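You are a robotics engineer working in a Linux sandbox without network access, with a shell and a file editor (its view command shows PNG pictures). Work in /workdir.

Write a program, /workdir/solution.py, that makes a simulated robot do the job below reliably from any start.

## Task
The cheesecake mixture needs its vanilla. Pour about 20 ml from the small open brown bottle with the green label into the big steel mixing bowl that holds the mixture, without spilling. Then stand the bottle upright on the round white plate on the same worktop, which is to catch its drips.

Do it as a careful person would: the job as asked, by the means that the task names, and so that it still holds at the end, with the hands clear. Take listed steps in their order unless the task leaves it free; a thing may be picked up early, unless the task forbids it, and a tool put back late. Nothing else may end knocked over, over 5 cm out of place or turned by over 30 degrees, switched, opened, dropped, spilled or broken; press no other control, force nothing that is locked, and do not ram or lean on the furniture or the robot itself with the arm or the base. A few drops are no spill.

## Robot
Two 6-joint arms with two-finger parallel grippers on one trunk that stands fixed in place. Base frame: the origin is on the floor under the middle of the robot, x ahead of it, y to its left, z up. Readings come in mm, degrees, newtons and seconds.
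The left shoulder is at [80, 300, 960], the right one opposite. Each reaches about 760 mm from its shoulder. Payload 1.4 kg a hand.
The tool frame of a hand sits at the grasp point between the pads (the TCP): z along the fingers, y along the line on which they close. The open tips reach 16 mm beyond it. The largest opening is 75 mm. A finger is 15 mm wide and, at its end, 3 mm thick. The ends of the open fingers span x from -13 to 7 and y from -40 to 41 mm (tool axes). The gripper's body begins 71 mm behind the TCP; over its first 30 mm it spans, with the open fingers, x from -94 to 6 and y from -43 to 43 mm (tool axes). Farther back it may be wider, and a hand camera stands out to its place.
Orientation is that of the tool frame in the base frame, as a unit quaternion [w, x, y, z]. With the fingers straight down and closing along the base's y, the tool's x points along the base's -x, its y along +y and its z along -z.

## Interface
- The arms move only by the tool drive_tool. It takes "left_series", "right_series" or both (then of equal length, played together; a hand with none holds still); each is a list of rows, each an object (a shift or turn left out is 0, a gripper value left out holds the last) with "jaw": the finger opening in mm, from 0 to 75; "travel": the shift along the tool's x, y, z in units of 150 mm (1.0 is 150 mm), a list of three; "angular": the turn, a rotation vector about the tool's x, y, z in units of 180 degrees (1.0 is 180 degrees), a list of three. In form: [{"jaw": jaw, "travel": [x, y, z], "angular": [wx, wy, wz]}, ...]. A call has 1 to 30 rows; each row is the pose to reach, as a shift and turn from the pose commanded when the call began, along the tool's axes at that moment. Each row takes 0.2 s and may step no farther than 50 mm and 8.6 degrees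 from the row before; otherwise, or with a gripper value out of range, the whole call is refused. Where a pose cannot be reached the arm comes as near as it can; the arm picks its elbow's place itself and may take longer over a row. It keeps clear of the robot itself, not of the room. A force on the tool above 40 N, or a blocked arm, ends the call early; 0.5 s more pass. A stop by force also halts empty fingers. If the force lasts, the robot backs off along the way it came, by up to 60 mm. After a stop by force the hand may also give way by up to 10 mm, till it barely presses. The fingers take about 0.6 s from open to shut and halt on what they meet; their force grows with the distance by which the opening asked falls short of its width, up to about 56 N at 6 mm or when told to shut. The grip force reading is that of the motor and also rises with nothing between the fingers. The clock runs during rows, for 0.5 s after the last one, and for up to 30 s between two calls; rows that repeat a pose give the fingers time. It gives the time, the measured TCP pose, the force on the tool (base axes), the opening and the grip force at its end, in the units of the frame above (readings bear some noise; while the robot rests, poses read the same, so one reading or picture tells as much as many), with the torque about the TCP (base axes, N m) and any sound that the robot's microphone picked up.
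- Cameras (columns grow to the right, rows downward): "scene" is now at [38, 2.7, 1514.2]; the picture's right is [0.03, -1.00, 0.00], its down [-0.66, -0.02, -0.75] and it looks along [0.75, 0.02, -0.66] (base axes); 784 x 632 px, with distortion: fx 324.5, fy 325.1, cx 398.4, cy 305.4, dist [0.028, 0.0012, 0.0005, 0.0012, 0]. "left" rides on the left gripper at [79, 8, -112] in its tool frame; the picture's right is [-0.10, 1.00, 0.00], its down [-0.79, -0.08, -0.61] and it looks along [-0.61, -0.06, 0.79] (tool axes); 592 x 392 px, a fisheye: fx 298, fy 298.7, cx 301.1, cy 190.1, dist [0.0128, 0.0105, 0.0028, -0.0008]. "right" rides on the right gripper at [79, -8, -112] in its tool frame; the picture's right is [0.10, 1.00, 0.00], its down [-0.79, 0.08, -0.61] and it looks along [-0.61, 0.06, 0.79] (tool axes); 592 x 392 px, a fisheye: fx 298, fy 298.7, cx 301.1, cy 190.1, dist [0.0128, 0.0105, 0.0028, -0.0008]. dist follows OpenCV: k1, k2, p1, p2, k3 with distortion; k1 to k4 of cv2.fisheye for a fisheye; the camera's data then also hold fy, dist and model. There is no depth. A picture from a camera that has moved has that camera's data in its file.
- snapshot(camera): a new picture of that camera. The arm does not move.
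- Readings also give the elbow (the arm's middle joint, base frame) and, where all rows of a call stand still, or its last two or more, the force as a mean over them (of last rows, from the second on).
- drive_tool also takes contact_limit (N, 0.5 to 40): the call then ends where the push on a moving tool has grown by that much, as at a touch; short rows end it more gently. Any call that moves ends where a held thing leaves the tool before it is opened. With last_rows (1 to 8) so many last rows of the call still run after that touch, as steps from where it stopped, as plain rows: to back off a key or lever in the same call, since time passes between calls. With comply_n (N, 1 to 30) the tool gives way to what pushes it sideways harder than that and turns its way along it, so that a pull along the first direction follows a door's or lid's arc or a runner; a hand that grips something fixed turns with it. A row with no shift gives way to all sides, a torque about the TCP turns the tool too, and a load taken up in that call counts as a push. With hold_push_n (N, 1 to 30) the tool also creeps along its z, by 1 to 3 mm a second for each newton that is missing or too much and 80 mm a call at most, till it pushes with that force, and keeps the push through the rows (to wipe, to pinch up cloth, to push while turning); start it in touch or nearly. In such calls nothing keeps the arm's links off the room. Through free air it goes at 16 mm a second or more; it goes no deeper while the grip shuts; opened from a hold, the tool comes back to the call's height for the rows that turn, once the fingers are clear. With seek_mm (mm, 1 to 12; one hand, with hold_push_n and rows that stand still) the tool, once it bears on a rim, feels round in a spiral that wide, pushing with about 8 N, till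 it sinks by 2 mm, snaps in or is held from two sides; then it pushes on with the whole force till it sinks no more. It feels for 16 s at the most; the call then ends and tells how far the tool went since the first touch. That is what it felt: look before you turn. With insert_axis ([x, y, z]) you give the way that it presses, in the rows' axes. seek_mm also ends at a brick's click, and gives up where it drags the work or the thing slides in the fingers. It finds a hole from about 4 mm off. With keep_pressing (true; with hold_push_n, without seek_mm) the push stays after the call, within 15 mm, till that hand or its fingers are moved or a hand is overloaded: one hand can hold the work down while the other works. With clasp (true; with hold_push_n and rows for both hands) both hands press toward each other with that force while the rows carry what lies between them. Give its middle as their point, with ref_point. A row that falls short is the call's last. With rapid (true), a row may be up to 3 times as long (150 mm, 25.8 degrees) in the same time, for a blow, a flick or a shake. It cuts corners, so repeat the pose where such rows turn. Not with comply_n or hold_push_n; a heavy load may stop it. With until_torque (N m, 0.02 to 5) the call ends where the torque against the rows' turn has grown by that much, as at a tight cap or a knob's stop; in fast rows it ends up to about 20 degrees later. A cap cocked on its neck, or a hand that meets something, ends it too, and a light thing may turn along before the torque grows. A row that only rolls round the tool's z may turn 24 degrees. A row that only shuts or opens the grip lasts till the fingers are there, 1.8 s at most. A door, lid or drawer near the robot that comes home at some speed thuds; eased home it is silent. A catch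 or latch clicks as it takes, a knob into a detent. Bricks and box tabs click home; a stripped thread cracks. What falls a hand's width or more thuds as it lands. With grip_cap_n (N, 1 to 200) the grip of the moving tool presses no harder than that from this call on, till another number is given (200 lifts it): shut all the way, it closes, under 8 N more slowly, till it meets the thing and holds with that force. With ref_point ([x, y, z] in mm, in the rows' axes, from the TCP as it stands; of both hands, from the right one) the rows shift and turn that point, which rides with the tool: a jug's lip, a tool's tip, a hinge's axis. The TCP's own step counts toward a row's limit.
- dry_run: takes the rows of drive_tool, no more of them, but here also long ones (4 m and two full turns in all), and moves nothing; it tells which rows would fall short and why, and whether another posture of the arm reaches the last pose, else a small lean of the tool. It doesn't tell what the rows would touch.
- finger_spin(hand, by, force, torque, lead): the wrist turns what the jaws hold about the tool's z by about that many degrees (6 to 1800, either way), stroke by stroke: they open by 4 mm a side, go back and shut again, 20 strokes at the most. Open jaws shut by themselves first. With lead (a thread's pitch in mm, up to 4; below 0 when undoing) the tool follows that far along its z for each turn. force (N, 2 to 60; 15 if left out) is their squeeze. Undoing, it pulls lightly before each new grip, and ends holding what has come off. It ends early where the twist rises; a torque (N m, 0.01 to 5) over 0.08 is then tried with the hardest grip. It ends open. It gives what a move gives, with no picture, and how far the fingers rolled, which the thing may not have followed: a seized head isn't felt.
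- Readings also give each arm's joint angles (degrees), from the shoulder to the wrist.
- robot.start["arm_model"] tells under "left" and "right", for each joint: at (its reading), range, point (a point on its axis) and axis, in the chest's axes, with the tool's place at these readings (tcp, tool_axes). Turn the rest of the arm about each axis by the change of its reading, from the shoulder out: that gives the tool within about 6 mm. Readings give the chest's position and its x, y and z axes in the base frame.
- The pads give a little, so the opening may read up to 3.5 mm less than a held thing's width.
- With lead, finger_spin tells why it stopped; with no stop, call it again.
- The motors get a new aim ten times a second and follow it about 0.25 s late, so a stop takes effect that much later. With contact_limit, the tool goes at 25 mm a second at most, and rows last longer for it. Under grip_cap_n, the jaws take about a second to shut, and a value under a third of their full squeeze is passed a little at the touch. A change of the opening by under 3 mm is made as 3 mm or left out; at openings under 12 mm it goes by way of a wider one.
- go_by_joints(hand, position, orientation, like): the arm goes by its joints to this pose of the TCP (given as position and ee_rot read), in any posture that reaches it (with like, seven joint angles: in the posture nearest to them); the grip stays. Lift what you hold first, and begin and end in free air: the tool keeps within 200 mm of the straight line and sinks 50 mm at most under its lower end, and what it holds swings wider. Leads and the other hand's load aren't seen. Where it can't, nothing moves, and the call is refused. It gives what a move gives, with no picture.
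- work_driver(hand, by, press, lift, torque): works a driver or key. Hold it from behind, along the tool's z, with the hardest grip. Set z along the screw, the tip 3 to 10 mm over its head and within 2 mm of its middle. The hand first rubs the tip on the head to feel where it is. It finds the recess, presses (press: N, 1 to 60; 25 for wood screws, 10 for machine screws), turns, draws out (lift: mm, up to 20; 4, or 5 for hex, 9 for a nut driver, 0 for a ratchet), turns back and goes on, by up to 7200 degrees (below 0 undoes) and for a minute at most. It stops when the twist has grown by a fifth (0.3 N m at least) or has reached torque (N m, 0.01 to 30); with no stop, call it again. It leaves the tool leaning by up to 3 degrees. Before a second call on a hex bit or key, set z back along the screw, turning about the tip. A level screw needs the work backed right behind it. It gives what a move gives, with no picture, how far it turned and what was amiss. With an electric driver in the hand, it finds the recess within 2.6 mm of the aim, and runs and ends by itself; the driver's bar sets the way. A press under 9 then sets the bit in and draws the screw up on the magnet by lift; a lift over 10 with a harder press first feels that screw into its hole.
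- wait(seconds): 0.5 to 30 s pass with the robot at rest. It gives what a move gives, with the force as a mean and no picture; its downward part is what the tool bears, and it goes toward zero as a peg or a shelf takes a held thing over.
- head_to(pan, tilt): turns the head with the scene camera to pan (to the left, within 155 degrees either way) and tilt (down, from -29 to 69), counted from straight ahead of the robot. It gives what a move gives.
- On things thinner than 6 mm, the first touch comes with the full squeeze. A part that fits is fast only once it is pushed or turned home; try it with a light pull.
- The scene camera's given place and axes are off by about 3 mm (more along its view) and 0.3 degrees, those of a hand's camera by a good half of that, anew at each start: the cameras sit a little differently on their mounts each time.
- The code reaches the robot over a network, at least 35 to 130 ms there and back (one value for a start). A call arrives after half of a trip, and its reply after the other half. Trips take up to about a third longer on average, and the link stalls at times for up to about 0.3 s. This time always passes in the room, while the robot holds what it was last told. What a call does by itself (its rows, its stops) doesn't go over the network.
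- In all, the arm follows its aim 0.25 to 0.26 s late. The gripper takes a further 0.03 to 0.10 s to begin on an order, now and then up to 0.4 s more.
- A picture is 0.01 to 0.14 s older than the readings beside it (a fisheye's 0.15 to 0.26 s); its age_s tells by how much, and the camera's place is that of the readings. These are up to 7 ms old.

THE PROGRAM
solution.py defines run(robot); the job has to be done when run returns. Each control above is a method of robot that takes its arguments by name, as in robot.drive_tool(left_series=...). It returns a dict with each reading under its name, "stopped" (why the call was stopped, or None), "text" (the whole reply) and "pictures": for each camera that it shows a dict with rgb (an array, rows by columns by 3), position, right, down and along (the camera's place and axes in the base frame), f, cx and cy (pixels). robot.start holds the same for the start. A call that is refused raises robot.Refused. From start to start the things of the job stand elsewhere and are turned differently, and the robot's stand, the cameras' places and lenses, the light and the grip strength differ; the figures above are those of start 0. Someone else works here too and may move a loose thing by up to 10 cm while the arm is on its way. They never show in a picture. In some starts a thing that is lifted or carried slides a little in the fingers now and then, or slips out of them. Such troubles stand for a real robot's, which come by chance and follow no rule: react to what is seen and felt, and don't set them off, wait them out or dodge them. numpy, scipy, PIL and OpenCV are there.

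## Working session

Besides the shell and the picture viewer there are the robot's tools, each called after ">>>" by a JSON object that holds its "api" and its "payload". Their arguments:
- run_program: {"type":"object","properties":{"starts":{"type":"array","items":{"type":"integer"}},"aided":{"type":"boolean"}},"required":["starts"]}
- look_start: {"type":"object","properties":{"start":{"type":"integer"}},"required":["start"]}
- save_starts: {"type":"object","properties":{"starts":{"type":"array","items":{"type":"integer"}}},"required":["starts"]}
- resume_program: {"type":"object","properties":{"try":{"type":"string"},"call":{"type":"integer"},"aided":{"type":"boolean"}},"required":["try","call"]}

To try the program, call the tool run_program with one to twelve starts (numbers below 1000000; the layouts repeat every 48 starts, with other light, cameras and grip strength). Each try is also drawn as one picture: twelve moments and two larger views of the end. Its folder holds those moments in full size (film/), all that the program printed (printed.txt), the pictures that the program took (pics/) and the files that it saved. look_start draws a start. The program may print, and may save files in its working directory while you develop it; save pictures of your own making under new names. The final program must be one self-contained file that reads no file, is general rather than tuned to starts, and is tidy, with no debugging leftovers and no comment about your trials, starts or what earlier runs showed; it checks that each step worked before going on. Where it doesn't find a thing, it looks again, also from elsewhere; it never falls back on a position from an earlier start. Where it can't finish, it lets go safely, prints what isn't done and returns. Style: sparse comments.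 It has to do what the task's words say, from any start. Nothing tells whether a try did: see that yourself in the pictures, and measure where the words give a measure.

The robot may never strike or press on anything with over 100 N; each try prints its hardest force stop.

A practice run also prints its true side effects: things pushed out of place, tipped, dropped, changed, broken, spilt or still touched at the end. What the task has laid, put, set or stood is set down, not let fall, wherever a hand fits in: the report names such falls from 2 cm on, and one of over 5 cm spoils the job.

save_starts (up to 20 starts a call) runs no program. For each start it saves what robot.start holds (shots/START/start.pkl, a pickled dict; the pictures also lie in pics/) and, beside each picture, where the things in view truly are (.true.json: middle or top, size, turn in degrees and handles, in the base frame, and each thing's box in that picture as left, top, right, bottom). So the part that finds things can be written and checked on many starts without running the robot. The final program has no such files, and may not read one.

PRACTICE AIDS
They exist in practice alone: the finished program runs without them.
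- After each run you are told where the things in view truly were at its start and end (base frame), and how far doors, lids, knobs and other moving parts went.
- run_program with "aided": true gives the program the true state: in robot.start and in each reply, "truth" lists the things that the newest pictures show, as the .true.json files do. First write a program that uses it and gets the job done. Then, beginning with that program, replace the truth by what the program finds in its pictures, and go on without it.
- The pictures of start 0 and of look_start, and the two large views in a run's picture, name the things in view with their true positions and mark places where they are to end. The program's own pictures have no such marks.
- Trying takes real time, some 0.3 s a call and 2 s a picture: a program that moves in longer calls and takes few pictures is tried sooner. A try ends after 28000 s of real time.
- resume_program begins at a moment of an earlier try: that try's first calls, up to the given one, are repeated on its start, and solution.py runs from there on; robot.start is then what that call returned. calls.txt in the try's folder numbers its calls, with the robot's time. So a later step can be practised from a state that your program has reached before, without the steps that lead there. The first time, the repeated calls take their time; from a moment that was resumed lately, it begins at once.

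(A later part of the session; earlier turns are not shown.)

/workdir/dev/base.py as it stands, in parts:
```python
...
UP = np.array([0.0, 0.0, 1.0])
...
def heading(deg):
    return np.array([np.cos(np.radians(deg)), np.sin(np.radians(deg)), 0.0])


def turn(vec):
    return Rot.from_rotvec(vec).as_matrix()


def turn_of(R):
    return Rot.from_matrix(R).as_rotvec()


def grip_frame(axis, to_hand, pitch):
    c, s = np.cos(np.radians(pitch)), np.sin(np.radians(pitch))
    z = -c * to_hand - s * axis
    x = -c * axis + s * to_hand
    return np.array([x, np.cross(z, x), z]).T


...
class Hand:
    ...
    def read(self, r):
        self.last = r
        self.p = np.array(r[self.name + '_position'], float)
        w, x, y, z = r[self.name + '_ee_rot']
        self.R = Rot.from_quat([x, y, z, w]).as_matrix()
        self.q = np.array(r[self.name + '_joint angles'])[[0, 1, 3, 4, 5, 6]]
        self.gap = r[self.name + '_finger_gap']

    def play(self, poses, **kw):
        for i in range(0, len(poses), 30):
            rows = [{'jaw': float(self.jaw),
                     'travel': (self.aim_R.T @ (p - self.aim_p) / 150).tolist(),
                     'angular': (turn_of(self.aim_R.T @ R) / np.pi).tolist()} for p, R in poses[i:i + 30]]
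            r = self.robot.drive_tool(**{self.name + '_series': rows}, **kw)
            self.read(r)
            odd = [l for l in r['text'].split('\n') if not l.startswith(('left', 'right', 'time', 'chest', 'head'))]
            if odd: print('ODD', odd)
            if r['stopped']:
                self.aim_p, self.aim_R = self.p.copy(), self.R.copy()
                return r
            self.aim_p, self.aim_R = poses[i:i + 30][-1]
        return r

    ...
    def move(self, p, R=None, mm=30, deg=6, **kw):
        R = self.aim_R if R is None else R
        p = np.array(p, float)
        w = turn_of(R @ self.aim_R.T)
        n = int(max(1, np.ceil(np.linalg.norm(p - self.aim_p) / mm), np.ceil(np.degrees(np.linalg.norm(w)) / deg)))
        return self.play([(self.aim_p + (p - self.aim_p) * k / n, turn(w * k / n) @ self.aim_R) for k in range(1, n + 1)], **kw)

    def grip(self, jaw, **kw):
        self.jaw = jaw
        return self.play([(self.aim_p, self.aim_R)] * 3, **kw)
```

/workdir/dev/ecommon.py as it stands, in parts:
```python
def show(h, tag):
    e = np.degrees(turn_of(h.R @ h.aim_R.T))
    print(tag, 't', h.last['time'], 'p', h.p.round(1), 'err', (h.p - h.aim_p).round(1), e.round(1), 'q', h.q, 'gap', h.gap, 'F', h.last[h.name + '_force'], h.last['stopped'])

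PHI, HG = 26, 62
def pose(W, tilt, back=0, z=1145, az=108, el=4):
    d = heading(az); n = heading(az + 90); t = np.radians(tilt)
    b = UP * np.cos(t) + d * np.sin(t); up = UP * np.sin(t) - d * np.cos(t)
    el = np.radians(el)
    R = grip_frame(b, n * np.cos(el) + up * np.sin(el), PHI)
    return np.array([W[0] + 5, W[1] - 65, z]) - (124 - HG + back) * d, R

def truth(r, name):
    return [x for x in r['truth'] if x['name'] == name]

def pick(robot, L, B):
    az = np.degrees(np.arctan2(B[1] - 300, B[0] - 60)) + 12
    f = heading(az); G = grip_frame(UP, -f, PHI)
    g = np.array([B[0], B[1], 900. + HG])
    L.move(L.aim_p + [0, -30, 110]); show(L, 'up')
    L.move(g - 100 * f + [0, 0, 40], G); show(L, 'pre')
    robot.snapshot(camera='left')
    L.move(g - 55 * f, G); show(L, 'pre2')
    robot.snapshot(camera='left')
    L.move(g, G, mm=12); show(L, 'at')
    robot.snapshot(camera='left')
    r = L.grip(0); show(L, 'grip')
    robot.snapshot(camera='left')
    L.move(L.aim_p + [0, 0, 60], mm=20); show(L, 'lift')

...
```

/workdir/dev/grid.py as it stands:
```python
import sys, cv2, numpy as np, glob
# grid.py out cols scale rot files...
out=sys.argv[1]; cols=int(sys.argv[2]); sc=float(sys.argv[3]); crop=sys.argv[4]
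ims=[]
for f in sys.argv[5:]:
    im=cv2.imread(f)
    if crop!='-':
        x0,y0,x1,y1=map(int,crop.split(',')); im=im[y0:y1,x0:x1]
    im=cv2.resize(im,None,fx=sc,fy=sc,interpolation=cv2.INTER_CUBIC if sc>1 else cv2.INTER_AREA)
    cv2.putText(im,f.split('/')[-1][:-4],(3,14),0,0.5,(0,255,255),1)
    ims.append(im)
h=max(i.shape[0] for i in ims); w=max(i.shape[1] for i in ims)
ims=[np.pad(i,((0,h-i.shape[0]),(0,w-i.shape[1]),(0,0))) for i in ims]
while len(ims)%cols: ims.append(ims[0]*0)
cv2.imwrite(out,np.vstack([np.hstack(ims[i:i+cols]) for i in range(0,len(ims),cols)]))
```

>>> {"api": "run_program", "payload": {"starts": [8,56,0,1], "aided": true}}

```text
start 8: the program ran to its end; ended at 39 s after 17 calls; force stops 0; side effects: vanilla bottle tipped; spilled 70 ml or g; vanilla bottle is still touched; something was spilt; picture: runs/006_start8/film.png
truly, at the start (base frame, mm): vanilla extract bottle middle [540.0, -59.0, 962.0], turned -81.0 degrees; steel mixing bowl middle [649.0, 231.0, 973.0], turned -45.0 degrees; side plate middle [638.0, -232.0, 910.0], turned 125.0 degrees; mixer speed switch middle [368.0, 355.0, 1014.0], slid to -0.0 (shut 0.0, open 21.0); hand mixer middle [428.0, 326.0, 1002.0], turned -26.0 degrees; beater middle [528.0, 258.0, 1057.0], turned 64.0 degrees; beater middle [543.0, 291.0, 1057.0], turned 64.0 degrees; front left ring key middle [643.0, 127.0, 903.0], slid to -0.0 (shut 0.0, open 2.0); back left ring key middle [661.0, 108.0, 903.0], slid to -0.0 (shut 0.0, open 2.0); right pan cupboard door middle [391.0, 286.0, 509.0], turned to 0.0 degrees (shut 0.0, open 92.0); top baking drawer middle [764.0, -205.0, 756.0], slid to 0.0 (shut 0.0, open 380.0); bamboo chopping board middle [607.0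, 507.0, 911.0], turned -47.0 degrees; front right ring key middle [680.0, 90.0, 903.0], slid to -0.0 (shut 0.0, open 2.0); dessert glass middle [378.0, 653.0, 941.0], turned -45.0 degrees; black bottle cap middle [785.0, -148.0, 908.0], turned -45.0 degrees; strawberry middle [582.0, 554.0, 941.0], turned -25.0 degrees
truly, at the end (base frame, mm): vanilla extract bottle middle [519.0, -68.0, 1034.0], turned 15.0 degrees; steel mixing bowl middle [649.0, 231.0, 973.0], turned -45.0 degrees; side plate middle [638.0, -232.0, 910.0], turned 125.0 degrees; front right ring key middle [680.0, 90.0, 903.0], slid to -0.0 (shut 0.0, open 2.0); back left ring key middle [661.0, 108.0, 903.0], slid to -0.0 (shut 0.0, open 2.0); front left ring key middle [643.0, 127.0, 903.0], slid to -0.0 (shut 0.0, open 2.0); black bottle cap middle [785.0, -148.0, 908.0], turned -45.0 degrees; beater middle [528.0, 258.0, 1057.0], turned 64.0 degrees; beater middle [543.0, 291.0, 1057.0], turned 64.0 degrees; top baking drawer middle [764.0, -205.0, 756.0], slid to 0.0 (shut 0.0, open 380.0); mixer cord middle [846.0, 116.0, 909.0]; hand mixer middle [428.0, 326.0, 1002.0], turned -26.0 degrees; beater eject button middle [373.0, 352.0, 1062.0], slid to -0.0 (shut 0.0, open 5.0)
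truly, parts that move: mixer speed switch slides from 0 (shut) to 21 (open) mm: -0 at the start, -0 to -0 on the way, -0 at the end; front left ring key slides from 0 (shut) to 2 (open) mm: -0 at the start, -0 to -0 on the way, -0 at the end; back left ring key slides from 0 (shut) to 2 (open) mm: -0 at the start, -0 to -0 on the way, -0 at the end; right pan cupboard door turns from 0 (shut) to 92 (open) degrees: 0 at the start, 0 to 0 on the way, 0 at the end; top baking drawer slides from 0 (shut) to 380 (open) mm: 0 at the start, 0 to 0 on the way, 0 at the end; front right ring key slides from 0 (shut) to 2 (open) mm: -0 at the start, -0 to -0 on the way, -0 at the end; back right ring key slides from 0 (shut) to 2 (open) mm: -0 at the start, -0 to -0 on the way, -0 at the end; hob minus key slides from 0 (shut) to 2 (open) mm: -0 at the start, -0 to -0 on the way, -0 at the end
up t 1.4 p [299.3 213.9 992.3] err [-0.4  0.  -3. ] [ 0.   0.6 -0.2] q [16.6  5.3 96.3 78.5 89.5 16.4] gap 75.0 F [-3.0, 1.4, -2.9] None
pre t 4.4 p [ 449.4  -16.1 1007.6] err [0.2 1.  5.6] [-0.6 -0.   0.1] q [ 43.8  10.2 109.   -2.3 106.9   9.1] gap 75.0 F [-1.8, 3.3, 1.0] None
pre2 t 5.7 p [486.4 -34.  962.4] err [-3.7  1.9  0.4] [0.1 0.4 0.3] q [ 42.2  21.8 104.2  -8.4 105.8   8.1] gap 75.0 F [-5.4, 5.1, -0.1] None
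at t 7.3 p [537.9 -58.9 966.9] err [-2.1  0.1  4.9] [-0.6 -0.5  0.3] q [ 40.3  32.5  87.8  -4.1 104.1   7.2] gap 75.0 F [-4.7, 5.2, -0.1] None
grip t 8.9 p [539.2 -58.6 967.1] err [-0.8  0.4  5.1] [-0.7 -0.2 -0. ] q [ 40.   32.7  87.5  -4.  103.5   7.2] gap 48.4 F [-3.9, 2.5, 0.2] None
lift t 10.2 p [535.5 -55.5 991.5] err [ -4.5   3.5 -30.5] [2.3 3.3 0. ] q [ 40.   32.5  78.5  10.  103.5   7.2] gap 48.4 F [-1.0, 0.1, -4.7] None
waited t 11.7 p [535.4 -55.8 991.8] err [ -4.6   3.2 -30.2] [2.3 3.3 0. ] q [ 40.1  32.5  78.5  10.  103.5   7.2] gap 48.4 F [0.1, 0.1, -4.3] None
[{'name': 'vanilla extract bottle', 'centre': [536.0, -57.0, 985.0], 'size': [49.0, 49.0, 124.0], 'yaw': -81.0, 'tilt': 5, 'foot_top_z': [921.0, 1049.0]}]
dump t 12.7 p [ 507.2  -64.2 1031.6] err [ -1.8   0.7 -18.4] [ 1.8  2.1 -0.6] q [ 43.1  27.2  78.3  14.4 105.8   8.1] gap 48.4 F [3.6, -3.4, -1.2] None
dump t 14.9 p [ 506.6  -63.8 1043.7] err [ -2.4   1.1 -26.3] [ 3.1  3.1 -0. ] q [36.7 21.  92.7 -1.4 92.7 48.3] gap 48.4 F [5.8, -5.1, -0.1] None
dump t 17.9 p [ 510.8  -65.  1041.9] err [ 1.8 -0.1 -8.1] [ 1.8  1.2 -0. ] q [ 33.2  34.6 114.9 -66.8  83.8 110.2] gap 48.4 F [1.0, 1.0, 1.3] None
dumped t 38.5 p [ 509.9  -65.6 1040.9] err [ 0.9 -0.7 -9.1] [ 1.8  1.4 -0.1] q [ 33.3  34.6 115.  -66.9  83.8 110.2] gap 48.4 F [0.2, 0.5, 0.4] None
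[{'name': 'vanilla extract bottle', 'centre': [519.0, -68.0, 1034.0], 'size': [49.0, 49.0, 124.0], 'yaw': 15.0, 'tilt': 111, 'foot_top_z': [979.0, 1088.0]}]

start 56: the program ran to its end; ended at 38 s after 17 calls; force stops 0; side effects: vanilla bottle tipped; spilled 75 ml or g; vanilla bottle is still touched; something was spilt; picture: runs/006_start56/film.png
truly, at the start (base frame, mm): vanilla extract bottle middle [540.0, -59.0, 962.0], turned -81.0 degrees; steel mixing bowl middle [649.0, 231.0, 973.0], turned -45.0 degrees; side plate middle [638.0, -232.0, 910.0], turned 125.0 degrees; mixer speed switch middle [368.0, 355.0, 1014.0], slid to -0.0 (shut 0.0, open 21.0); hand mixer middle [428.0, 326.0, 1002.0], turned -26.0 degrees; beater middle [528.0, 258.0, 1057.0], turned 64.0 degrees; beater middle [543.0, 291.0, 1057.0], turned 64.0 degrees; front left ring key middle [643.0, 127.0, 903.0], slid to -0.0 (shut 0.0, open 2.0); back left ring key middle [661.0, 108.0, 903.0], slid to -0.0 (shut 0.0, open 2.0); right pan cupboard door middle [391.0, 286.0, 509.0], turned to 0.0 degrees (shut 0.0, open 92.0); top baking drawer middle [764.0, -205.0, 756.0], slid to 0.0 (shut 0.0, open 380.0); bamboo chopping board middle [607.0, 507.0, 911.0], turned -47.0 degrees; front right ring key middle [680.0, 90.0, 903.0], slid to -0.0 (shut 0.0, open 2.0); dessert glass middle [378.0, 653.0, 941.0], turned -45.0 degrees; black bottle cap middle [785.0, -148.0, 908.0], turned -45.0 degrees; strawberry middle [582.0, 554.0, 941.0], turned -25.0 degrees
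truly, at the end (base frame, mm): vanilla extract bottle middle [520.0, -68.0, 1033.0], turned 15.0 degrees; steel mixing bowl middle [649.0, 231.0, 973.0], turned -45.0 degrees; side plate middle [638.0, -232.0, 910.0], turned 125.0 degrees; front right ring key middle [680.0, 90.0, 903.0], slid to -0.0 (shut 0.0, open 2.0); back left ring key middle [661.0, 108.0, 903.0], slid to -0.0 (shut 0.0, open 2.0); back right ring key middle [698.0, 71.0, 903.0], slid to -0.0 (shut 0.0, open 2.0); front left ring key middle [643.0, 127.0, 903.0], slid to -0.0 (shut 0.0, open 2.0); hob minus key middle [724.0, 45.0, 903.0], slid to -0.0 (shut 0.0, open 2.0); black bottle cap middle [785.0, -148.0, 908.0], turned -45.0 degrees; beater middle [528.0, 258.0, 1057.0], turned 64.0 degrees; beater middle [543.0, 291.0, 1057.0], turned 64.0 degrees; top baking drawer middle [764.0, -205.0, 756.0], slid to 0.0 (shut 0.0, open 380.0); mixer cord middle [846.0, 116.0, 909.0]; hand mixer middle [428.0, 326.0, 1002.0], turned -26.0 degrees; beater eject button middle [373.0, 352.0, 1062.0], slid to -0.0 (shut 0.0, open 5.0)
truly, parts that move: mixer speed switch slides from 0 (shut) to 21 (open) mm: -0 at the start, -0 to -0 on the way, -0 at the end; front left ring key slides from 0 (shut) to 2 (open) mm: -0 at the start, -0 to -0 on the way, -0 at the end; back left ring key slides from 0 (shut) to 2 (open) mm: -0 at the start, -0 to -0 on the way, -0 at the end; right pan cupboard door turns from 0 (shut) to 92 (open) degrees: 0 at the start, 0 to 0 on the way, 0 at the end; top baking drawer slides from 0 (shut) to 380 (open) mm: 0 at the start, 0 to 0 on the way, 0 at the end; front right ring key slides from 0 (shut) to 2 (open) mm: -0 at the start, -0 to -0 on the way, -0 at the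 end; back right ring key slides from 0 (shut) to 2 (open) mm: -0 at the start, -0 to -0 on the way, -0 at the end; hob minus key slides from 0 (shut) to 2 (open) mm: -0 at the start, -0 to -0 on the way, -0 at the end
up t 1.4 p [298.2 215.5 991.5] err [-1.2  1.6 -3.2] [ 0.1  0.6 -0.2] q [16.4  5.2 96.7 78.5 89.5 16.2] gap 75.1 F [-2.3, 0.3, -1.9] None
pre t 4.3 p [ 450.4  -16.3 1007.5] err [1.2 0.8 5.5] [-1.   0.1  0.2] q [ 43.7  10.3 109.   -2.4 106.7   9.3] gap 75.1 F [-2.0, 3.3, 1.6] None
pre2 t 5.6 p [486.3 -34.6 961.8] err [-3.8  1.3 -0.2] [-0.2  0.5  0.4] q [ 42.3  21.8 104.3  -8.6 105.9   8.4] gap 75.1 F [-5.1, 3.3, 0.1] None
at t 7.2 p [537.5 -59.5 965.3] err [-2.5 -0.5  3.3] [-0.5 -0.5  0.2] q [ 40.3  32.6  88.1  -4.5 104.    7.1] gap 75.1 F [-8.5, 7.0, -0.7] None
grip t 8.6 p [538.2 -59.7 966.1] err [-1.8 -0.7  4.1] [-0.5 -0.5  0.2] q [ 40.3  32.7  87.8  -4.3 104.1   7.1] gap 48.6 F [-4.4, 2.4, -0.5] None
lift t 9.8 p [535.7 -56.4 993.7] err [ -4.3   2.6 -28.3] [2.5 3.  0.2] q [ 40.2  32.5  78.1  10.1 104.    7.1] gap 48.6 F [-5.7, 3.8, -5.9] None
waited t 11.4 p [535.4 -57.2 994.1] err [ -4.6   1.8 -27.9] [2.5 3.  0.2] q [ 40.3  32.5  78.1  10.1 104.    7.1] gap 48.6 F [-1.7, 0.2, -4.0] None
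[{'name': 'vanilla extract bottle', 'centre': [537.0, -58.0, 988.0], 'size': [49.0, 49.0, 124.0], 'yaw': -81.0, 'tilt': 5, 'foot_top_z': [924.0, 1053.0]}]
dump t 12.4 p [ 509.4  -65.5 1029.6] err [  0.4  -0.6 -20.4] [ 1.9  1.9 -0.4] q [ 43.1  27.8  78.   14.1 106.    8. ] gap 48.6 F [4.3, -3.3, -1.7] None
dump t 14.6 p [ 507.   -64.1 1043.6] err [ -2.    0.8 -26.4] [ 3.5  3.  -0.2] q [36.7 21.3 92.2 -0.9 92.8 47.9] gap 48.6 F [6.1, -6.1, 0.0] None
dump t 17.6 p [ 511.2  -65.6 1041. ] err [ 2.2 -0.7 -9. ] [ 1.7  1.4 -0.1] q [ 33.2  34.8 114.7 -66.7  83.7 110.4] gap 48.4 F [-1.7, 1.9, 2.1] None
dumped t 38.1 p [ 510.2  -66.1 1040.4] err [ 1.2 -1.2 -9.6] [ 1.6  1.4 -0.2] q [ 33.2  34.9 114.8 -66.9  83.7 110.4] gap 48.4 F [0.1, 0.3, -0.2] None
[{'name': 'vanilla extract bottle', 'centre': [520.0, -68.0, 1033.0], 'size': [49.0, 49.0, 124.0], 'yaw': 15.0, 'tilt': 112, 'foot_top_z': [978.0, 1088.0]}]

start 0: the program ran to its end; ended at 40 s after 17 calls; force stops 0; side effects: vanilla bottle is still touched; picture: runs/006_start0/film.png
truly, at the start (base frame, mm): vanilla extract bottle middle [580.0, 79.0, 962.0], turned -72.0 degrees; steel mixing bowl middle [720.0, 302.0, 973.0], turned -45.0 degrees; side plate middle [716.0, -163.0, 910.0], turned -70.0 degrees; mixer speed switch middle [438.0, 425.0, 1014.0], slid to -0.0 (shut 0.0, open 21.0); hand mixer middle [498.0, 397.0, 1002.0], turned -26.0 degrees; beater eject button middle [444.0, 423.0, 1062.0], slid to -0.0 (shut 0.0, open 5.0); beater middle [599.0, 329.0, 1057.0], turned 64.0 degrees; beater middle [614.0, 361.0, 1057.0], turned 64.0 degrees; right pan cupboard door middle [462.0, 357.0, 509.0], turned to 0.0 degrees (shut 0.0, open 92.0); front left ring key middle [713.0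, 197.0, 903.0], slid to -0.0 (shut 0.0, open 2.0); back left ring key middle [732.0, 179.0, 903.0], slid to -0.0 (shut 0.0, open 2.0)
truly, at the end (base frame, mm): vanilla extract bottle middle [497.0, -48.0, 962.0], turned -62.0 degrees; steel mixing bowl middle [720.0, 302.0, 973.0], turned -45.0 degrees; side plate middle [716.0, -163.0, 910.0], turned -70.0 degrees; front right ring key middle [750.0, 161.0, 903.0], slid to -0.0 (shut 0.0, open 2.0); back left ring key middle [732.0, 179.0, 903.0], slid to -0.0 (shut 0.0, open 2.0); front left ring key middle [713.0, 197.0, 903.0], slid to -0.0 (shut 0.0, open 2.0); black bottle cap middle [856.0, -78.0, 908.0], turned -45.0 degrees; beater middle [599.0, 329.0, 1057.0], turned 64.0 degrees; top baking drawer middle [835.0, -134.0, 756.0], slid to 0.0 (shut 0.0, open 380.0); beater middle [614.0, 361.0, 1057.0], turned 64.0 degrees
truly, parts that move: mixer speed switch slides from 0 (shut) to 21 (open) mm: -0 at the start, -0 to -0 on the way, -0 at the end; beater eject button slides from 0 (shut) to 5 (open) mm: -0 at the start, -0 to -0 on the way, -0 at the end; right pan cupboard door turns from 0 (shut) to 92 (open) degrees: 0 at the start, 0 to 0 on the way, 0 at the end; front left ring key slides from 0 (shut) to 2 (open) mm: -0 at the start, -0 to -0 on the way, -0 at the end; back left ring key slides from 0 (shut) to 2 (open) mm: -0 at the start, -0 to -0 on the way, -0 at the end; front right ring key slides from 0 (shut) to 2 (open) mm: -0 at the start, -0 to -0 on the way, -0 at the end; top baking drawer slides from 0 (shut) to 380 (open) mm: 0 at the start, 0 to 0 on the way, 0 at the end; back right ring key slides from 0 (shut) to 2 (open) mm: -0 at the start, -0 to -0 on the way, -0 at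 the end
up t 1.4 p [306.5 267.8 990.7] err [-0.4  0.3 -4.5] [-0.1  0.7 -0.1] q [ 6.1  4.7 97.4 78.2 89.6  5.4] gap 74.9 F [-0.4, 0.8, -1.8] None
pre t 4.2 p [ 482.4   98.6 1007.3] err [0.6 0.5 5.3] [-0.8 -0.5  0. ] q [ 30.8   3.  117.3  -3.7 107.6   9.3] gap 74.9 F [0.9, -0.2, 2.2] None
pre2 t 5.5 p [522.4  89.8 963. ] err [-3.6  0.3  1. ] [0.1 0.3 0.1] q [ 29.   14.9 113.4 -10.9 106.2   8.2] gap 74.9 F [-4.0, 2.7, 1.0] None
at t 7.1 p [578.6  78.3 965.6] err [-1.4 -0.7  3.6] [-0.4 -0.6  0.1] q [ 26.7  25.5  98.8  -8.1 104.2   7.2] gap 74.9 F [-6.2, 2.8, -0.9] None
grip t 8.6 p [579.8  77.2 968. ] err [-0.2 -1.8  6. ] [-0.6 -0.8 -0. ] q [ 26.8  25.6  98.4  -8.  104.1   7.3] gap 49.2 F [-3.3, 1.4, -1.0] None
ODD ['stopped in row 3 (left hand): the held thing left the tool; the commanded pose is now the measured one']
lift t 10.2 p [ 579.7   77.6 1012.2] err [0. 0. 0.] [0. 0. 0.] q [ 26.7  23.9  88.9   5.4 104.1   7.2] gap 20.5 F [1.1, 0.0, 0.1] stopped in row 3 (left hand): the held thing left the tool; the commanded pose is now the measured one
waited t 11.7 p [ 579.3   77.6 1011.3] err [-0.4  0.  -0.9] [ 0.   0.1 -0. ] q [ 26.8  23.9  88.9   5.4 104.1   7.3] gap 20.5 F [0.0, -0.4, 0.7] None
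[{'name': 'vanilla extract bottle', 'centre': [571.0, 86.0, 964.0], 'size': [49.0, 49.0, 124.0], 'yaw': -70.0, 'tilt': 7, 'foot_top_z': [898.0, 1029.0]}]
dump t 13.6 p [ 507.1  -64.4 1048.5] err [-1.9  0.5 -1.5] [ 0.2  0.4 -0.6] q [ 46.5  30.8  68.9  23.1 120.7  17.8] gap 18.8 F [-6.1, 6.4, -4.1] None
ODD ['stopped in row 1 (left hand): the held thing left the tool; the commanded pose is now the measured one']
dump t 14.6 p [ 507.5  -65.5 1049.5] err [0. 0. 0.] [0. 0. 0.] q [ 46.4  30.7  68.9  22.9 120.4  18.6] gap 0.0 F [-0.3, -0.2, -0.1] stopped in row 1 (left hand): the held thing left the tool; the commanded pose is now the measured one
dump t 19.0 p [ 508.8  -61.6 1067.9] err [-0.2  3.3 17.9] [-1.6 -2.1 -0.1] q [ 33.   33.8 114.4 -70.3  83.6 111.1] gap 0.0 F [-0.9, 0.8, 3.8] None
dumped t 39.6 p [ 508.   -62.3 1067.9] err [-1.   2.6 17.9] [-1.5 -2.1 -0.3] q [ 33.1  33.8 114.4 -70.3  83.7 111.2] gap 0.0 F [-1.2, 1.3, 3.5] None
[{'name': 'vanilla extract bottle', 'centre': [497.0, -48.0, 962.0], 'size': [49.0, 49.0, 124.0], 'yaw': -62.0, 'tilt': 1, 'foot_top_z': [900.0, 1024.0]}]

start 1: the program ran to its end; ended at 40 s after 17 calls; force stops 0; side effects: vanilla bottle tipped; spilled 72 ml or g; vanilla bottle is still touched; something was spilt; picture: runs/006_start1/film.png
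truly, at the start (base frame, mm): vanilla extract bottle middle [549.0, 106.0, 962.0], turned -88.0 degrees; steel mixing bowl middle [685.0, 266.0, 973.0], turned -45.0 degrees; side plate middle [697.0, -187.0, 910.0], turned 126.0 degrees; hand mixer middle [463.0, 361.0, 1002.0], turned -26.0 degrees; beater middle [563.0, 294.0, 1057.0], turned 64.0 degrees; beater middle [579.0, 326.0, 1057.0], turned 64.0 degrees; front left ring key middle [678.0, 162.0, 903.0], slid to -0.0 (shut 0.0, open 2.0); back left ring key middle [697.0, 144.0, 903.0], slid to -0.0 (shut 0.0, open 2.0); front right ring key middle [715.0, 125.0, 903.0], slid to -0.0 (shut 0.0, open 2.0); back right ring key middle [733.0, 107.0, 903.0], slid to -0.0 (shut 0.0, open 2.0); right pan cupboard door middle [427.0, 321.0, 509.0], turned to 0.0 degrees (shut 0.0, open 92.0); hob minus key middle [759.0, 81.0, 903.0], slid to -0.0 (shut 0.0, open 2.0); bamboo chopping board middle [642.0, 542.0, 911.0], turned -47.0 degrees; hob plus key middle [779.0, 61.0, 903.0], slid to -0.0 (shut 0.0, open 2.0); strawberry middle [617.0, 589.0, 941.0], turned -25.0 degrees; top baking drawer middle [799.0, -170.0, 756.0], slid to 0.0 (shut 0.0, open 380.0)
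truly, at the end (base frame, mm): vanilla extract bottle middle [530.0, -50.0, 1003.0], turned 22.0 degrees; steel mixing bowl middle [685.0, 266.0, 973.0], turned -45.0 degrees; side plate middle [697.0, -187.0, 910.0], turned 126.0 degrees; front right ring key middle [715.0, 125.0, 903.0], slid to -0.0 (shut 0.0, open 2.0); back right ring key middle [733.0, 107.0, 903.0], slid to -0.0 (shut 0.0, open 2.0); back left ring key middle [697.0, 144.0, 903.0], slid to -0.0 (shut 0.0, open 2.0); hob minus key middle [759.0, 81.0, 903.0], slid to -0.0 (shut 0.0, open 2.0); front left ring key middle [678.0, 162.0, 903.0], slid to -0.0 (shut 0.0, open 2.0); hob plus key middle [779.0, 61.0, 903.0], slid to -0.0 (shut 0.0, open 2.0); black bottle cap middle [820.0, -113.0, 908.0], turned -45.0 degrees; hob power key middle [805.0, 35.0, 903.0], slid to -0.0 (shut 0.0, open 2.0); beater middle [563.0, 294.0, 1057.0], turned 64.0 degrees; top baking drawer middle [799.0, -170.0, 756.0], slid to 0.0 (shut 0.0, open 380.0); beater middle [579.0, 326.0, 1057.0], turned 64.0 degrees; mixer cord middle [881.0, 151.0, 909.0]; hand mixer middle [463.0, 361.0, 1002.0], turned -26.0 degrees
truly, parts that move: front left ring key slides from 0 (shut) to 2 (open) mm: -0 at the start, -0 to -0 on the way, -0 at the end; back left ring key slides from 0 (shut) to 2 (open) mm: -0 at the start, -0 to -0 on the way, -0 at the end; front right ring key slides from 0 (shut) to 2 (open) mm: -0 at the start, -0 to -0 on the way, -0 at the end; back right ring key slides from 0 (shut) to 2 (open) mm: -0 at the start, -0 to -0 on the way, -0 at the end; right pan cupboard door turns from 0 (shut) to 92 (open) degrees: 0 at the start, 0 to 0 on the way, 0 at the end; hob minus key slides from 0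 (shut) to 2 (open) mm: -0 at the start, -0 to -0 on the way, -0 at the end; hob plus key slides from 0 (shut) to 2 (open) mm: -0 at the start, -0 to -0 on the way, -0 at the end; top baking drawer slides from 0 (shut) to 380 (open) mm: 0 at the start, 0 to 0 on the way, 0 at the end
up t 1.4 p [388.7 193.7 998.9] err [-1.3  0.9  1.2] [-0.3 -0.7 -0.1] q [16.1 25.1 69.3 84.  90.4 16. ] gap 74.9 F [-6.7, 2.9, -3.7] None
pre t 4.2 p [451.4 122.7 999.8] err [ 1.  -0.  -2.2] [-0.1  0.6  0.1] q [ 30.4  -4.2 125.2  -2.8 108.5   9.9] gap 74.9 F [4.6, -2.3, 1.0] None
pre2 t 5.6 p [490.6 116.7 961.5] err [-4.2  1.5 -0.5] [-0.1  0.3  0.1] q [ 28.    7.  123.5 -12.9 106.4   8.6] gap 74.9 F [-6.0, 2.2, 0.7] None
at t 7.4 p [546.6 105.9 964.2] err [-2.4 -0.1  2.2] [-0.5 -0.5  0. ] q [ 25.6  17.7 110.3 -11.7 104.3   7.4] gap 74.9 F [-6.1, 3.1, -0.8] None
grip t 9.2 p [546.6 105.8 964.3] err [-2.4 -0.2  2.3] [-0.5 -0.4  0. ] q [ 25.6  17.7 110.1 -11.4 104.1   7.5] gap 47.2 F [-3.0, 1.4, 1.1] None
lift t 10.6 p [545.5 106.6 997.1] err [ -3.5   0.6 -24.9] [1.1 3.2 0. ] q [ 25.6  16.2 101.1   3.  104.1   7.5] gap 47.2 F [-1.8, 0.9, -5.6] None
waited t 12.2 p [545.2 106.1 997.3] err [ -3.8   0.1 -24.7] [ 1.1  3.2 -0.1] q [ 25.6  16.2 101.1   3.  104.1   7.5] gap 47.2 F [-0.1, -0.5, -4.4] None
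[{'name': 'vanilla extract bottle', 'centre': [547.0, 112.0, 995.0], 'size': [49.0, 49.0, 124.0], 'yaw': -86.0, 'tilt': 6, 'foot_top_z': [931.0, 1060.0]}]
dump t 14.2 p [ 505.5  -62.3 1039.8] err [ -3.5   2.6 -10.2] [ 1.   1.5 -0.9] q [ 46.8  30.4  71.4  21.3 122.1  18.2] gap 47.2 F [-6.7, 7.9, -6.0] None
dump t 16.4 p [ 507.4  -63.5 1044.9] err [ -1.6   1.4 -25.1] [2.8 2.8 0.2] q [36.7 21.  92.7 -1.6 92.9 48.4] gap 47.2 F [5.0, -5.8, 1.3] None
dump t 19.4 p [ 511.3  -64.7 1038.8] err [  2.3   0.2 -11.2] [ 1.9  1.9 -0.1] q [ 33.   34.8 114.9 -66.6  83.6 110.4] gap 47.2 F [-1.0, 0.8, 1.0] None
dumped t 40.0 p [ 510.9  -65.2 1038.8] err [  1.9  -0.3 -11.2] [ 1.8  1.7 -0.1] q [ 33.1  34.9 114.9 -66.8  83.6 110.5] gap 46.9 F [0.0, 1.0, 0.4] None
[{'name': 'vanilla extract bottle', 'centre': [530.0, -50.0, 1003.0], 'size': [49.0, 49.0, 124.0], 'yaw': 22.0, 'tilt': 105, 'foot_top_z': [957.0, 1050.0]}]
```

```bash
cd /workdir; for r in $(ls -d runs/* | tail -4); do echo $r; cut -c1-190 $r/printed.txt | tail -12; done
```

```text
runs/006_start0
at t 7.1 p [578.6  78.3 965.6] err [-1.4 -0.7  3.6] [-0.4 -0.6  0.1] q [ 26.7  25.5  98.8  -8.1 104.2   7.2] gap 74.9 F [-6.2, 2.8, -0.9] None
grip t 8.6 p [579.8  77.2 968. ] err [-0.2 -1.8  6. ] [-0.6 -0.8 -0. ] q [ 26.8  25.6  98.4  -8.  104.1   7.3] gap 49.2 F [-3.3, 1.4, -1.0] None
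ODD ['stopped in row 3 (left hand): the held thing left the tool; the commanded pose is now the measured one']
lift t 10.2 p [ 579.7   77.6 1012.2] err [0. 0. 0.] [0. 0. 0.] q [ 26.7  23.9  88.9   5.4 104.1   7.2] gap 20.5 F [1.1, 0.0, 0.1] stopped in row 3 (left hand): the held thing left the tool; 
waited t 11.7 p [ 579.3   77.6 1011.3] err [-0.4  0.  -0.9] [ 0.   0.1 -0. ] q [ 26.8  23.9  88.9   5.4 104.1   7.3] gap 20.5 F [0.0, -0.4, 0.7] None
[{'name': 'vanilla extract bottle', 'centre': [571.0, 86.0, 964.0], 'size': [49.0, 49.0, 124.0], 'yaw': -70.0, 'tilt': 7, 'foot_top_z': [898.0, 1029.0]}]
dump t 13.6 p [ 507.1  -64.4 1048.5] err [-1.9  0.5 -1.5] [ 0.2  0.4 -0.6] q [ 46.5  30.8  68.9  23.1 120.7  17.8] gap 18.8 F [-6.1, 6.4, -4.1] None
ODD ['stopped in row 1 (left hand): the held thing left the tool; the commanded pose is now the measured one']
dump t 14.6 p [ 507.5  -65.5 1049.5] err [0. 0. 0.] [0. 0. 0.] q [ 46.4  30.7  68.9  22.9 120.4  18.6] gap 0.0 F [-0.3, -0.2, -0.1] stopped in row 1 (left hand): the held thing left the tool
dump t 19.0 p [ 508.8  -61.6 1067.9] err [-0.2  3.3 17.9] [-1.6 -2.1 -0.1] q [ 33.   33.8 114.4 -70.3  83.6 111.1] gap 0.0 F [-0.9, 0.8, 3.8] None
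dumped t 39.6 p [ 508.   -62.3 1067.9] err [-1.   2.6 17.9] [-1.5 -2.1 -0.3] q [ 33.1  33.8 114.4 -70.3  83.7 111.2] gap 0.0 F [-1.2, 1.3, 3.5] None
[{'name': 'vanilla extract bottle', 'centre': [497.0, -48.0, 962.0], 'size': [49.0, 49.0, 124.0], 'yaw': -62.0, 'tilt': 1, 'foot_top_z': [900.0, 1024.0]}]
runs/006_start1
pre t 4.2 p [451.4 122.7 999.8] err [ 1.  -0.  -2.2] [-0.1  0.6  0.1] q [ 30.4  -4.2 125.2  -2.8 108.5   9.9] gap 74.9 F [4.6, -2.3, 1.0] None
pre2 t 5.6 p [490.6 116.7 961.5] err [-4.2  1.5 -0.5] [-0.1  0.3  0.1] q [ 28.    7.  123.5 -12.9 106.4   8.6] gap 74.9 F [-6.0, 2.2, 0.7] None
at t 7.4 p [546.6 105.9 964.2] err [-2.4 -0.1  2.2] [-0.5 -0.5  0. ] q [ 25.6  17.7 110.3 -11.7 104.3   7.4] gap 74.9 F [-6.1, 3.1, -0.8] None
grip t 9.2 p [546.6 105.8 964.3] err [-2.4 -0.2  2.3] [-0.5 -0.4  0. ] q [ 25.6  17.7 110.1 -11.4 104.1   7.5] gap 47.2 F [-3.0, 1.4, 1.1] None
lift t 10.6 p [545.5 106.6 997.1] err [ -3.5   0.6 -24.9] [1.1 3.2 0. ] q [ 25.6  16.2 101.1   3.  104.1   7.5] gap 47.2 F [-1.8, 0.9, -5.6] None
waited t 12.2 p [545.2 106.1 997.3] err [ -3.8   0.1 -24.7] [ 1.1  3.2 -0.1] q [ 25.6  16.2 101.1   3.  104.1   7.5] gap 47.2 F [-0.1, -0.5, -4.4] None
[{'name': 'vanilla extract bottle', 'centre': [547.0, 112.0, 995.0], 'size': [49.0, 49.0, 124.0], 'yaw': -86.0, 'tilt': 6, 'foot_top_z': [931.0, 1060.0]}]
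dump t 14.2 p [ 505.5  -62.3 1039.8] err [ -3.5   2.6 -10.2] [ 1.   1.5 -0.9] q [ 46.8  30.4  71.4  21.3 122.1  18.2] gap 47.2 F [-6.7, 7.9, -6.0] None
dump t 16.4 p [ 507.4  -63.5 1044.9] err [ -1.6   1.4 -25.1] [2.8 2.8 0.2] q [36.7 21.  92.7 -1.6 92.9 48.4] gap 47.2 F [5.0, -5.8, 1.3] None
dump t 19.4 p [ 511.3  -64.7 1038.8] err [  2.3   0.2 -11.2] [ 1.9  1.9 -0.1] q [ 33.   34.8 114.9 -66.6  83.6 110.4] gap 47.2 F [-1.0, 0.8, 1.0] None
dumped t 40.0 p [ 510.9  -65.2 1038.8] err [  1.9  -0.3 -11.2] [ 1.8  1.7 -0.1] q [ 33.1  34.9 114.9 -66.8  83.6 110.5] gap 46.9 F [0.0, 1.0, 0.4] None
[{'name': 'vanilla extract bottle', 'centre': [530.0, -50.0, 1003.0], 'size': [49.0, 49.0, 124.0], 'yaw': 22.0, 'tilt': 105, 'foot_top_z': [957.0, 1050.0]}]
runs/006_start56
pre t 4.3 p [ 450.4  -16.3 1007.5] err [1.2 0.8 5.5] [-1.   0.1  0.2] q [ 43.7  10.3 109.   -2.4 106.7   9.3] gap 75.1 F [-2.0, 3.3, 1.6] None
pre2 t 5.6 p [486.3 -34.6 961.8] err [-3.8  1.3 -0.2] [-0.2  0.5  0.4] q [ 42.3  21.8 104.3  -8.6 105.9   8.4] gap 75.1 F [-5.1, 3.3, 0.1] None
at t 7.2 p [537.5 -59.5 965.3] err [-2.5 -0.5  3.3] [-0.5 -0.5  0.2] q [ 40.3  32.6  88.1  -4.5 104.    7.1] gap 75.1 F [-8.5, 7.0, -0.7] None
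grip t 8.6 p [538.2 -59.7 966.1] err [-1.8 -0.7  4.1] [-0.5 -0.5  0.2] q [ 40.3  32.7  87.8  -4.3 104.1   7.1] gap 48.6 F [-4.4, 2.4, -0.5] None
lift t 9.8 p [535.7 -56.4 993.7] err [ -4.3   2.6 -28.3] [2.5 3.  0.2] q [ 40.2  32.5  78.1  10.1 104.    7.1] gap 48.6 F [-5.7, 3.8, -5.9] None
waited t 11.4 p [535.4 -57.2 994.1] err [ -4.6   1.8 -27.9] [2.5 3.  0.2] q [ 40.3  32.5  78.1  10.1 104.    7.1] gap 48.6 F [-1.7, 0.2, -4.0] None
[{'name': 'vanilla extract bottle', 'centre': [537.0, -58.0, 988.0], 'size': [49.0, 49.0, 124.0], 'yaw': -81.0, 'tilt': 5, 'foot_top_z': [924.0, 1053.0]}]
dump t 12.4 p [ 509.4  -65.5 1029.6] err [  0.4  -0.6 -20.4] [ 1.9  1.9 -0.4] q [ 43.1  27.8  78.   14.1 106.    8. ] gap 48.6 F [4.3, -3.3, -1.7] None
dump t 14.6 p [ 507.   -64.1 1043.6] err [ -2.    0.8 -26.4] [ 3.5  3.  -0.2] q [36.7 21.3 92.2 -0.9 92.8 47.9] gap 48.6 F [6.1, -6.1, 0.0] None
dump t 17.6 p [ 511.2  -65.6 1041. ] err [ 2.2 -0.7 -9. ] [ 1.7  1.4 -0.1] q [ 33.2  34.8 114.7 -66.7  83.7 110.4] gap 48.4 F [-1.7, 1.9, 2.1] None
dumped t 38.1 p [ 510.2  -66.1 1040.4] err [ 1.2 -1.2 -9.6] [ 1.6  1.4 -0.2] q [ 33.2  34.9 114.8 -66.9  83.7 110.4] gap 48.4 F [0.1, 0.3, -0.2] None
[{'name': 'vanilla extract bottle', 'centre': [520.0, -68.0, 1033.0], 'size': [49.0, 49.0, 124.0], 'yaw': 15.0, 'tilt': 112, 'foot_top_z': [978.0, 1088.0]}]
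runs/006_start8
pre t 4.4 p [ 449.4  -16.1 1007.6] err [0.2 1.  5.6] [-0.6 -0.   0.1] q [ 43.8  10.2 109.   -2.3 106.9   9.1] gap 75.0 F [-1.8, 3.3, 1.0] None
pre2 t 5.7 p [486.4 -34.  962.4] err [-3.7  1.9  0.4] [0.1 0.4 0.3] q [ 42.2  21.8 104.2  -8.4 105.8   8.1] gap 75.0 F [-5.4, 5.1, -0.1] None
at t 7.3 p [537.9 -58.9 966.9] err [-2.1  0.1  4.9] [-0.6 -0.5  0.3] q [ 40.3  32.5  87.8  -4.1 104.1   7.2] gap 75.0 F [-4.7, 5.2, -0.1] None
grip t 8.9 p [539.2 -58.6 967.1] err [-0.8  0.4  5.1] [-0.7 -0.2 -0. ] q [ 40.   32.7  87.5  -4.  103.5   7.2] gap 48.4 F [-3.9, 2.5, 0.2] None
lift t 10.2 p [535.5 -55.5 991.5] err [ -4.5   3.5 -30.5] [2.3 3.3 0. ] q [ 40.   32.5  78.5  10.  103.5   7.2] gap 48.4 F [-1.0, 0.1, -4.7] None
waited t 11.7 p [535.4 -55.8 991.8] err [ -4.6   3.2 -30.2] [2.3 3.3 0. ] q [ 40.1  32.5  78.5  10.  103.5   7.2] gap 48.4 F [0.1, 0.1, -4.3] None
[{'name': 'vanilla extract bottle', 'centre': [536.0, -57.0, 985.0], 'size': [49.0, 49.0, 124.0], 'yaw': -81.0, 'tilt': 5, 'foot_top_z': [921.0, 1049.0]}]
dump t 12.7 p [ 507.2  -64.2 1031.6] err [ -1.8   0.7 -18.4] [ 1.8  2.1 -0.6] q [ 43.1  27.2  78.3  14.4 105.8   8.1] gap 48.4 F [3.6, -3.4, -1.2] None
dump t 14.9 p [ 506.6  -63.8 1043.7] err [ -2.4   1.1 -26.3] [ 3.1  3.1 -0. ] q [36.7 21.  92.7 -1.4 92.7 48.3] gap 48.4 F [5.8, -5.1, -0.1] None
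dump t 17.9 p [ 510.8  -65.  1041.9] err [ 1.8 -0.1 -8.1] [ 1.8  1.2 -0. ] q [ 33.2  34.6 114.9 -66.8  83.8 110.2] gap 48.4 F [1.0, 1.0, 1.3] None
dumped t 38.5 p [ 509.9  -65.6 1040.9] err [ 0.9 -0.7 -9.1] [ 1.8  1.4 -0.1] q [ 33.3  34.6 115.  -66.9  83.8 110.2] gap 48.4 F [0.2, 0.5, 0.4] None
[{'name': 'vanilla extract bottle', 'centre': [519.0, -68.0, 1034.0], 'size': [49.0, 49.0, 124.0], 'yaw': 15.0, 'tilt': 111, 'foot_top_z': [979.0, 1088.0]}]
```

```bash
cd /workdir
python3 dev/grid.py dev/z.png 4 0.75 - $(ls runs/006_start0/pics/*_left.png | tail -4) $(ls runs/006_start1/pics/*_left.png | tail -4)
```

```text
(no output)
```

View /workdir/dev/z.png

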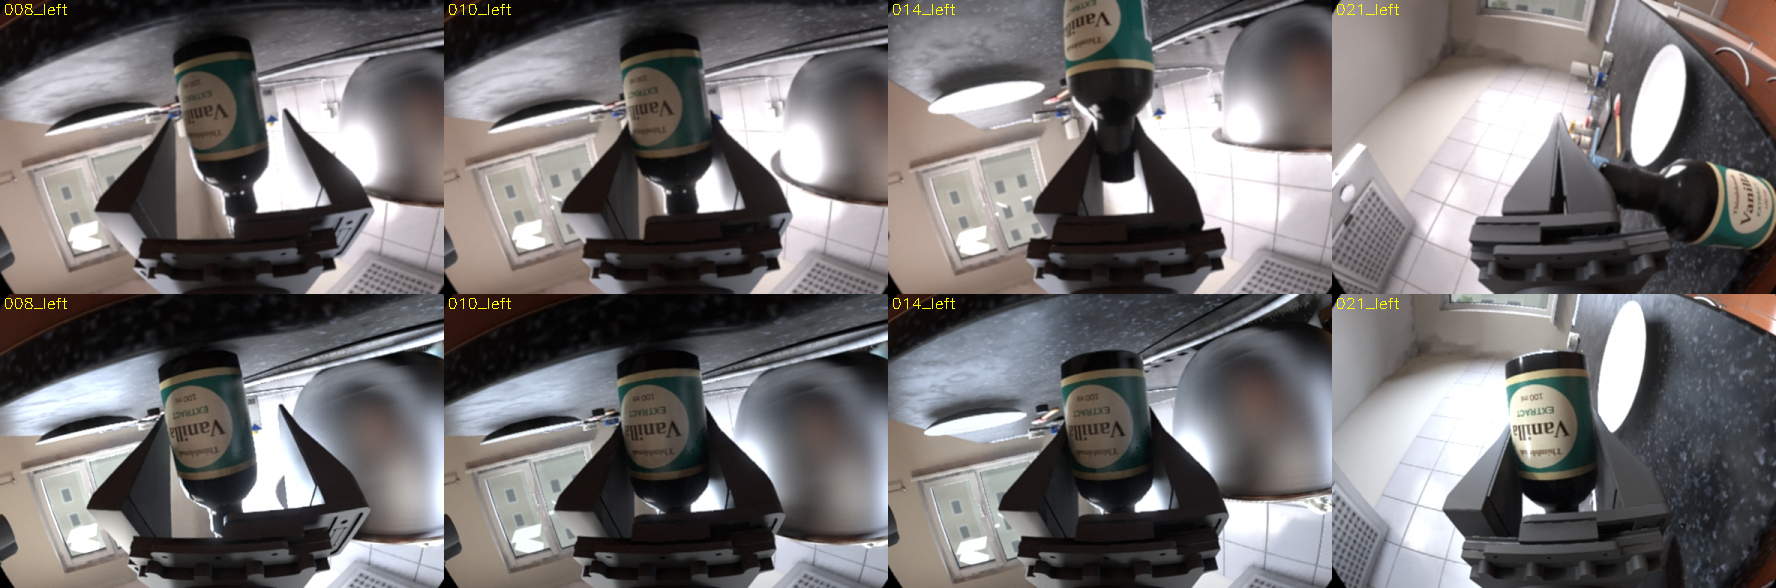

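```bash
cd /workdir; python3 - <<'E'
s=open('dev/base.py').read()
s=s.replace("if odd: print('ODD', odd)","if odd: log('ODD', odd)")
s=s.replace('''    def grip(self''','''    def go(self, p, R, tries=1, tol=3, **kw):
        for k in range(tries):
            if k and np.linalg.norm(p - self.p) < tol and np.linalg.norm(turn_of(R @ self.R.T)) < 0.02:
                break
            r = self.move(p + self.aim_p - self.p, self.aim_R @ self.R.T @ R, **kw)
        return r

    def grip(self''')
open('dev/base.py','w').write(s)
s=open('dev/ecommon.py').read()
s=s.replace("    print(tag","    log(tag")
s='''def log(*a):
    with open('log.txt', 'a') as f: print(*a, file=f)

'''+s.replace("PHI, HG = 26, 62","PHI, HG = 30, 52")
s=s.replace("L.move(g - 55 * f, G)","L.go(g - 55 * f, G, 2)").replace("L.move(g, G, mm=12)","L.go(g, G, 2, mm=12)").replace("[0, 0, 60], mm=20","[0, 0, 90], mm=20")
open('dev/ecommon.py','w').write(s)
E
cat > dev/e4.py <<'E'
def tilt_of(L):
    b = -L.R[:, 0] * np.cos(np.radians(PHI)) - L.R[:, 2] * np.sin(np.radians(PHI))
    return np.degrees(np.arccos(b[2]))

def run(robot):
    B = np.array(truth(robot.start, 'vanilla extract bottle')[0]['centre'])
    L = Hand(robot, 'left'); Rh = Hand(robot, 'right')
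    pick(robot, L, B)
    log(robot.dry_run(left_series=[{'travel': [0, 0, 0.1]}, {'travel': [0, 0, 3]}]))
    W = np.array([565, 65, 0])
    ps = lambda t: pose(W, t, 0, 1080, az=25, el=4)
    L.go(*ps(30)); L.go(*ps(70), 3); show(L, 'ready')
    Rh.move(Rh.aim_p + [0, 0, 130])
    R = grip_frame(UP, -heading(92), 28)
    Rh.go(np.array([565, -75, 1062]), R, 2); show(Rh, 'look')
    robot.snapshot(camera='scene')
    d = heading(115)
    lip = L.aim_p + 72 * (-L.aim_R[:, 0] * np.cos(np.radians(PHI)) - L.aim_R[:, 2] * np.sin(np.radians(PHI)))
    for step, n in [(8, 1), (2, 1), (2, 3), (2, 4), (2, 8)]:
        Q = turn(d * np.radians(step))
        L.move(lip + Q @ (L.aim_p - lip), Q @ L.aim_R, deg=2); show(L, f'tilt {tilt_of(L):.2f}')
        for k in range(n):
            r = robot.snapshot(camera='right'); log(r['taken'], truth(r, 'vanilla extract bottle')[0]['tilt'])
            if k > 1: log(robot.wait(seconds=0.5 + (k > 4))['time'])
    Q = turn(d * np.radians(-16))
    L.move(lip + Q @ (L.aim_p - lip), Q @ L.aim_R, deg=8); show(L, f'tilt {tilt_of(L):.2f}')
E
cat dev/base.py dev/ecommon.py dev/e4.py > solution.py
```

```text
(no output)
```

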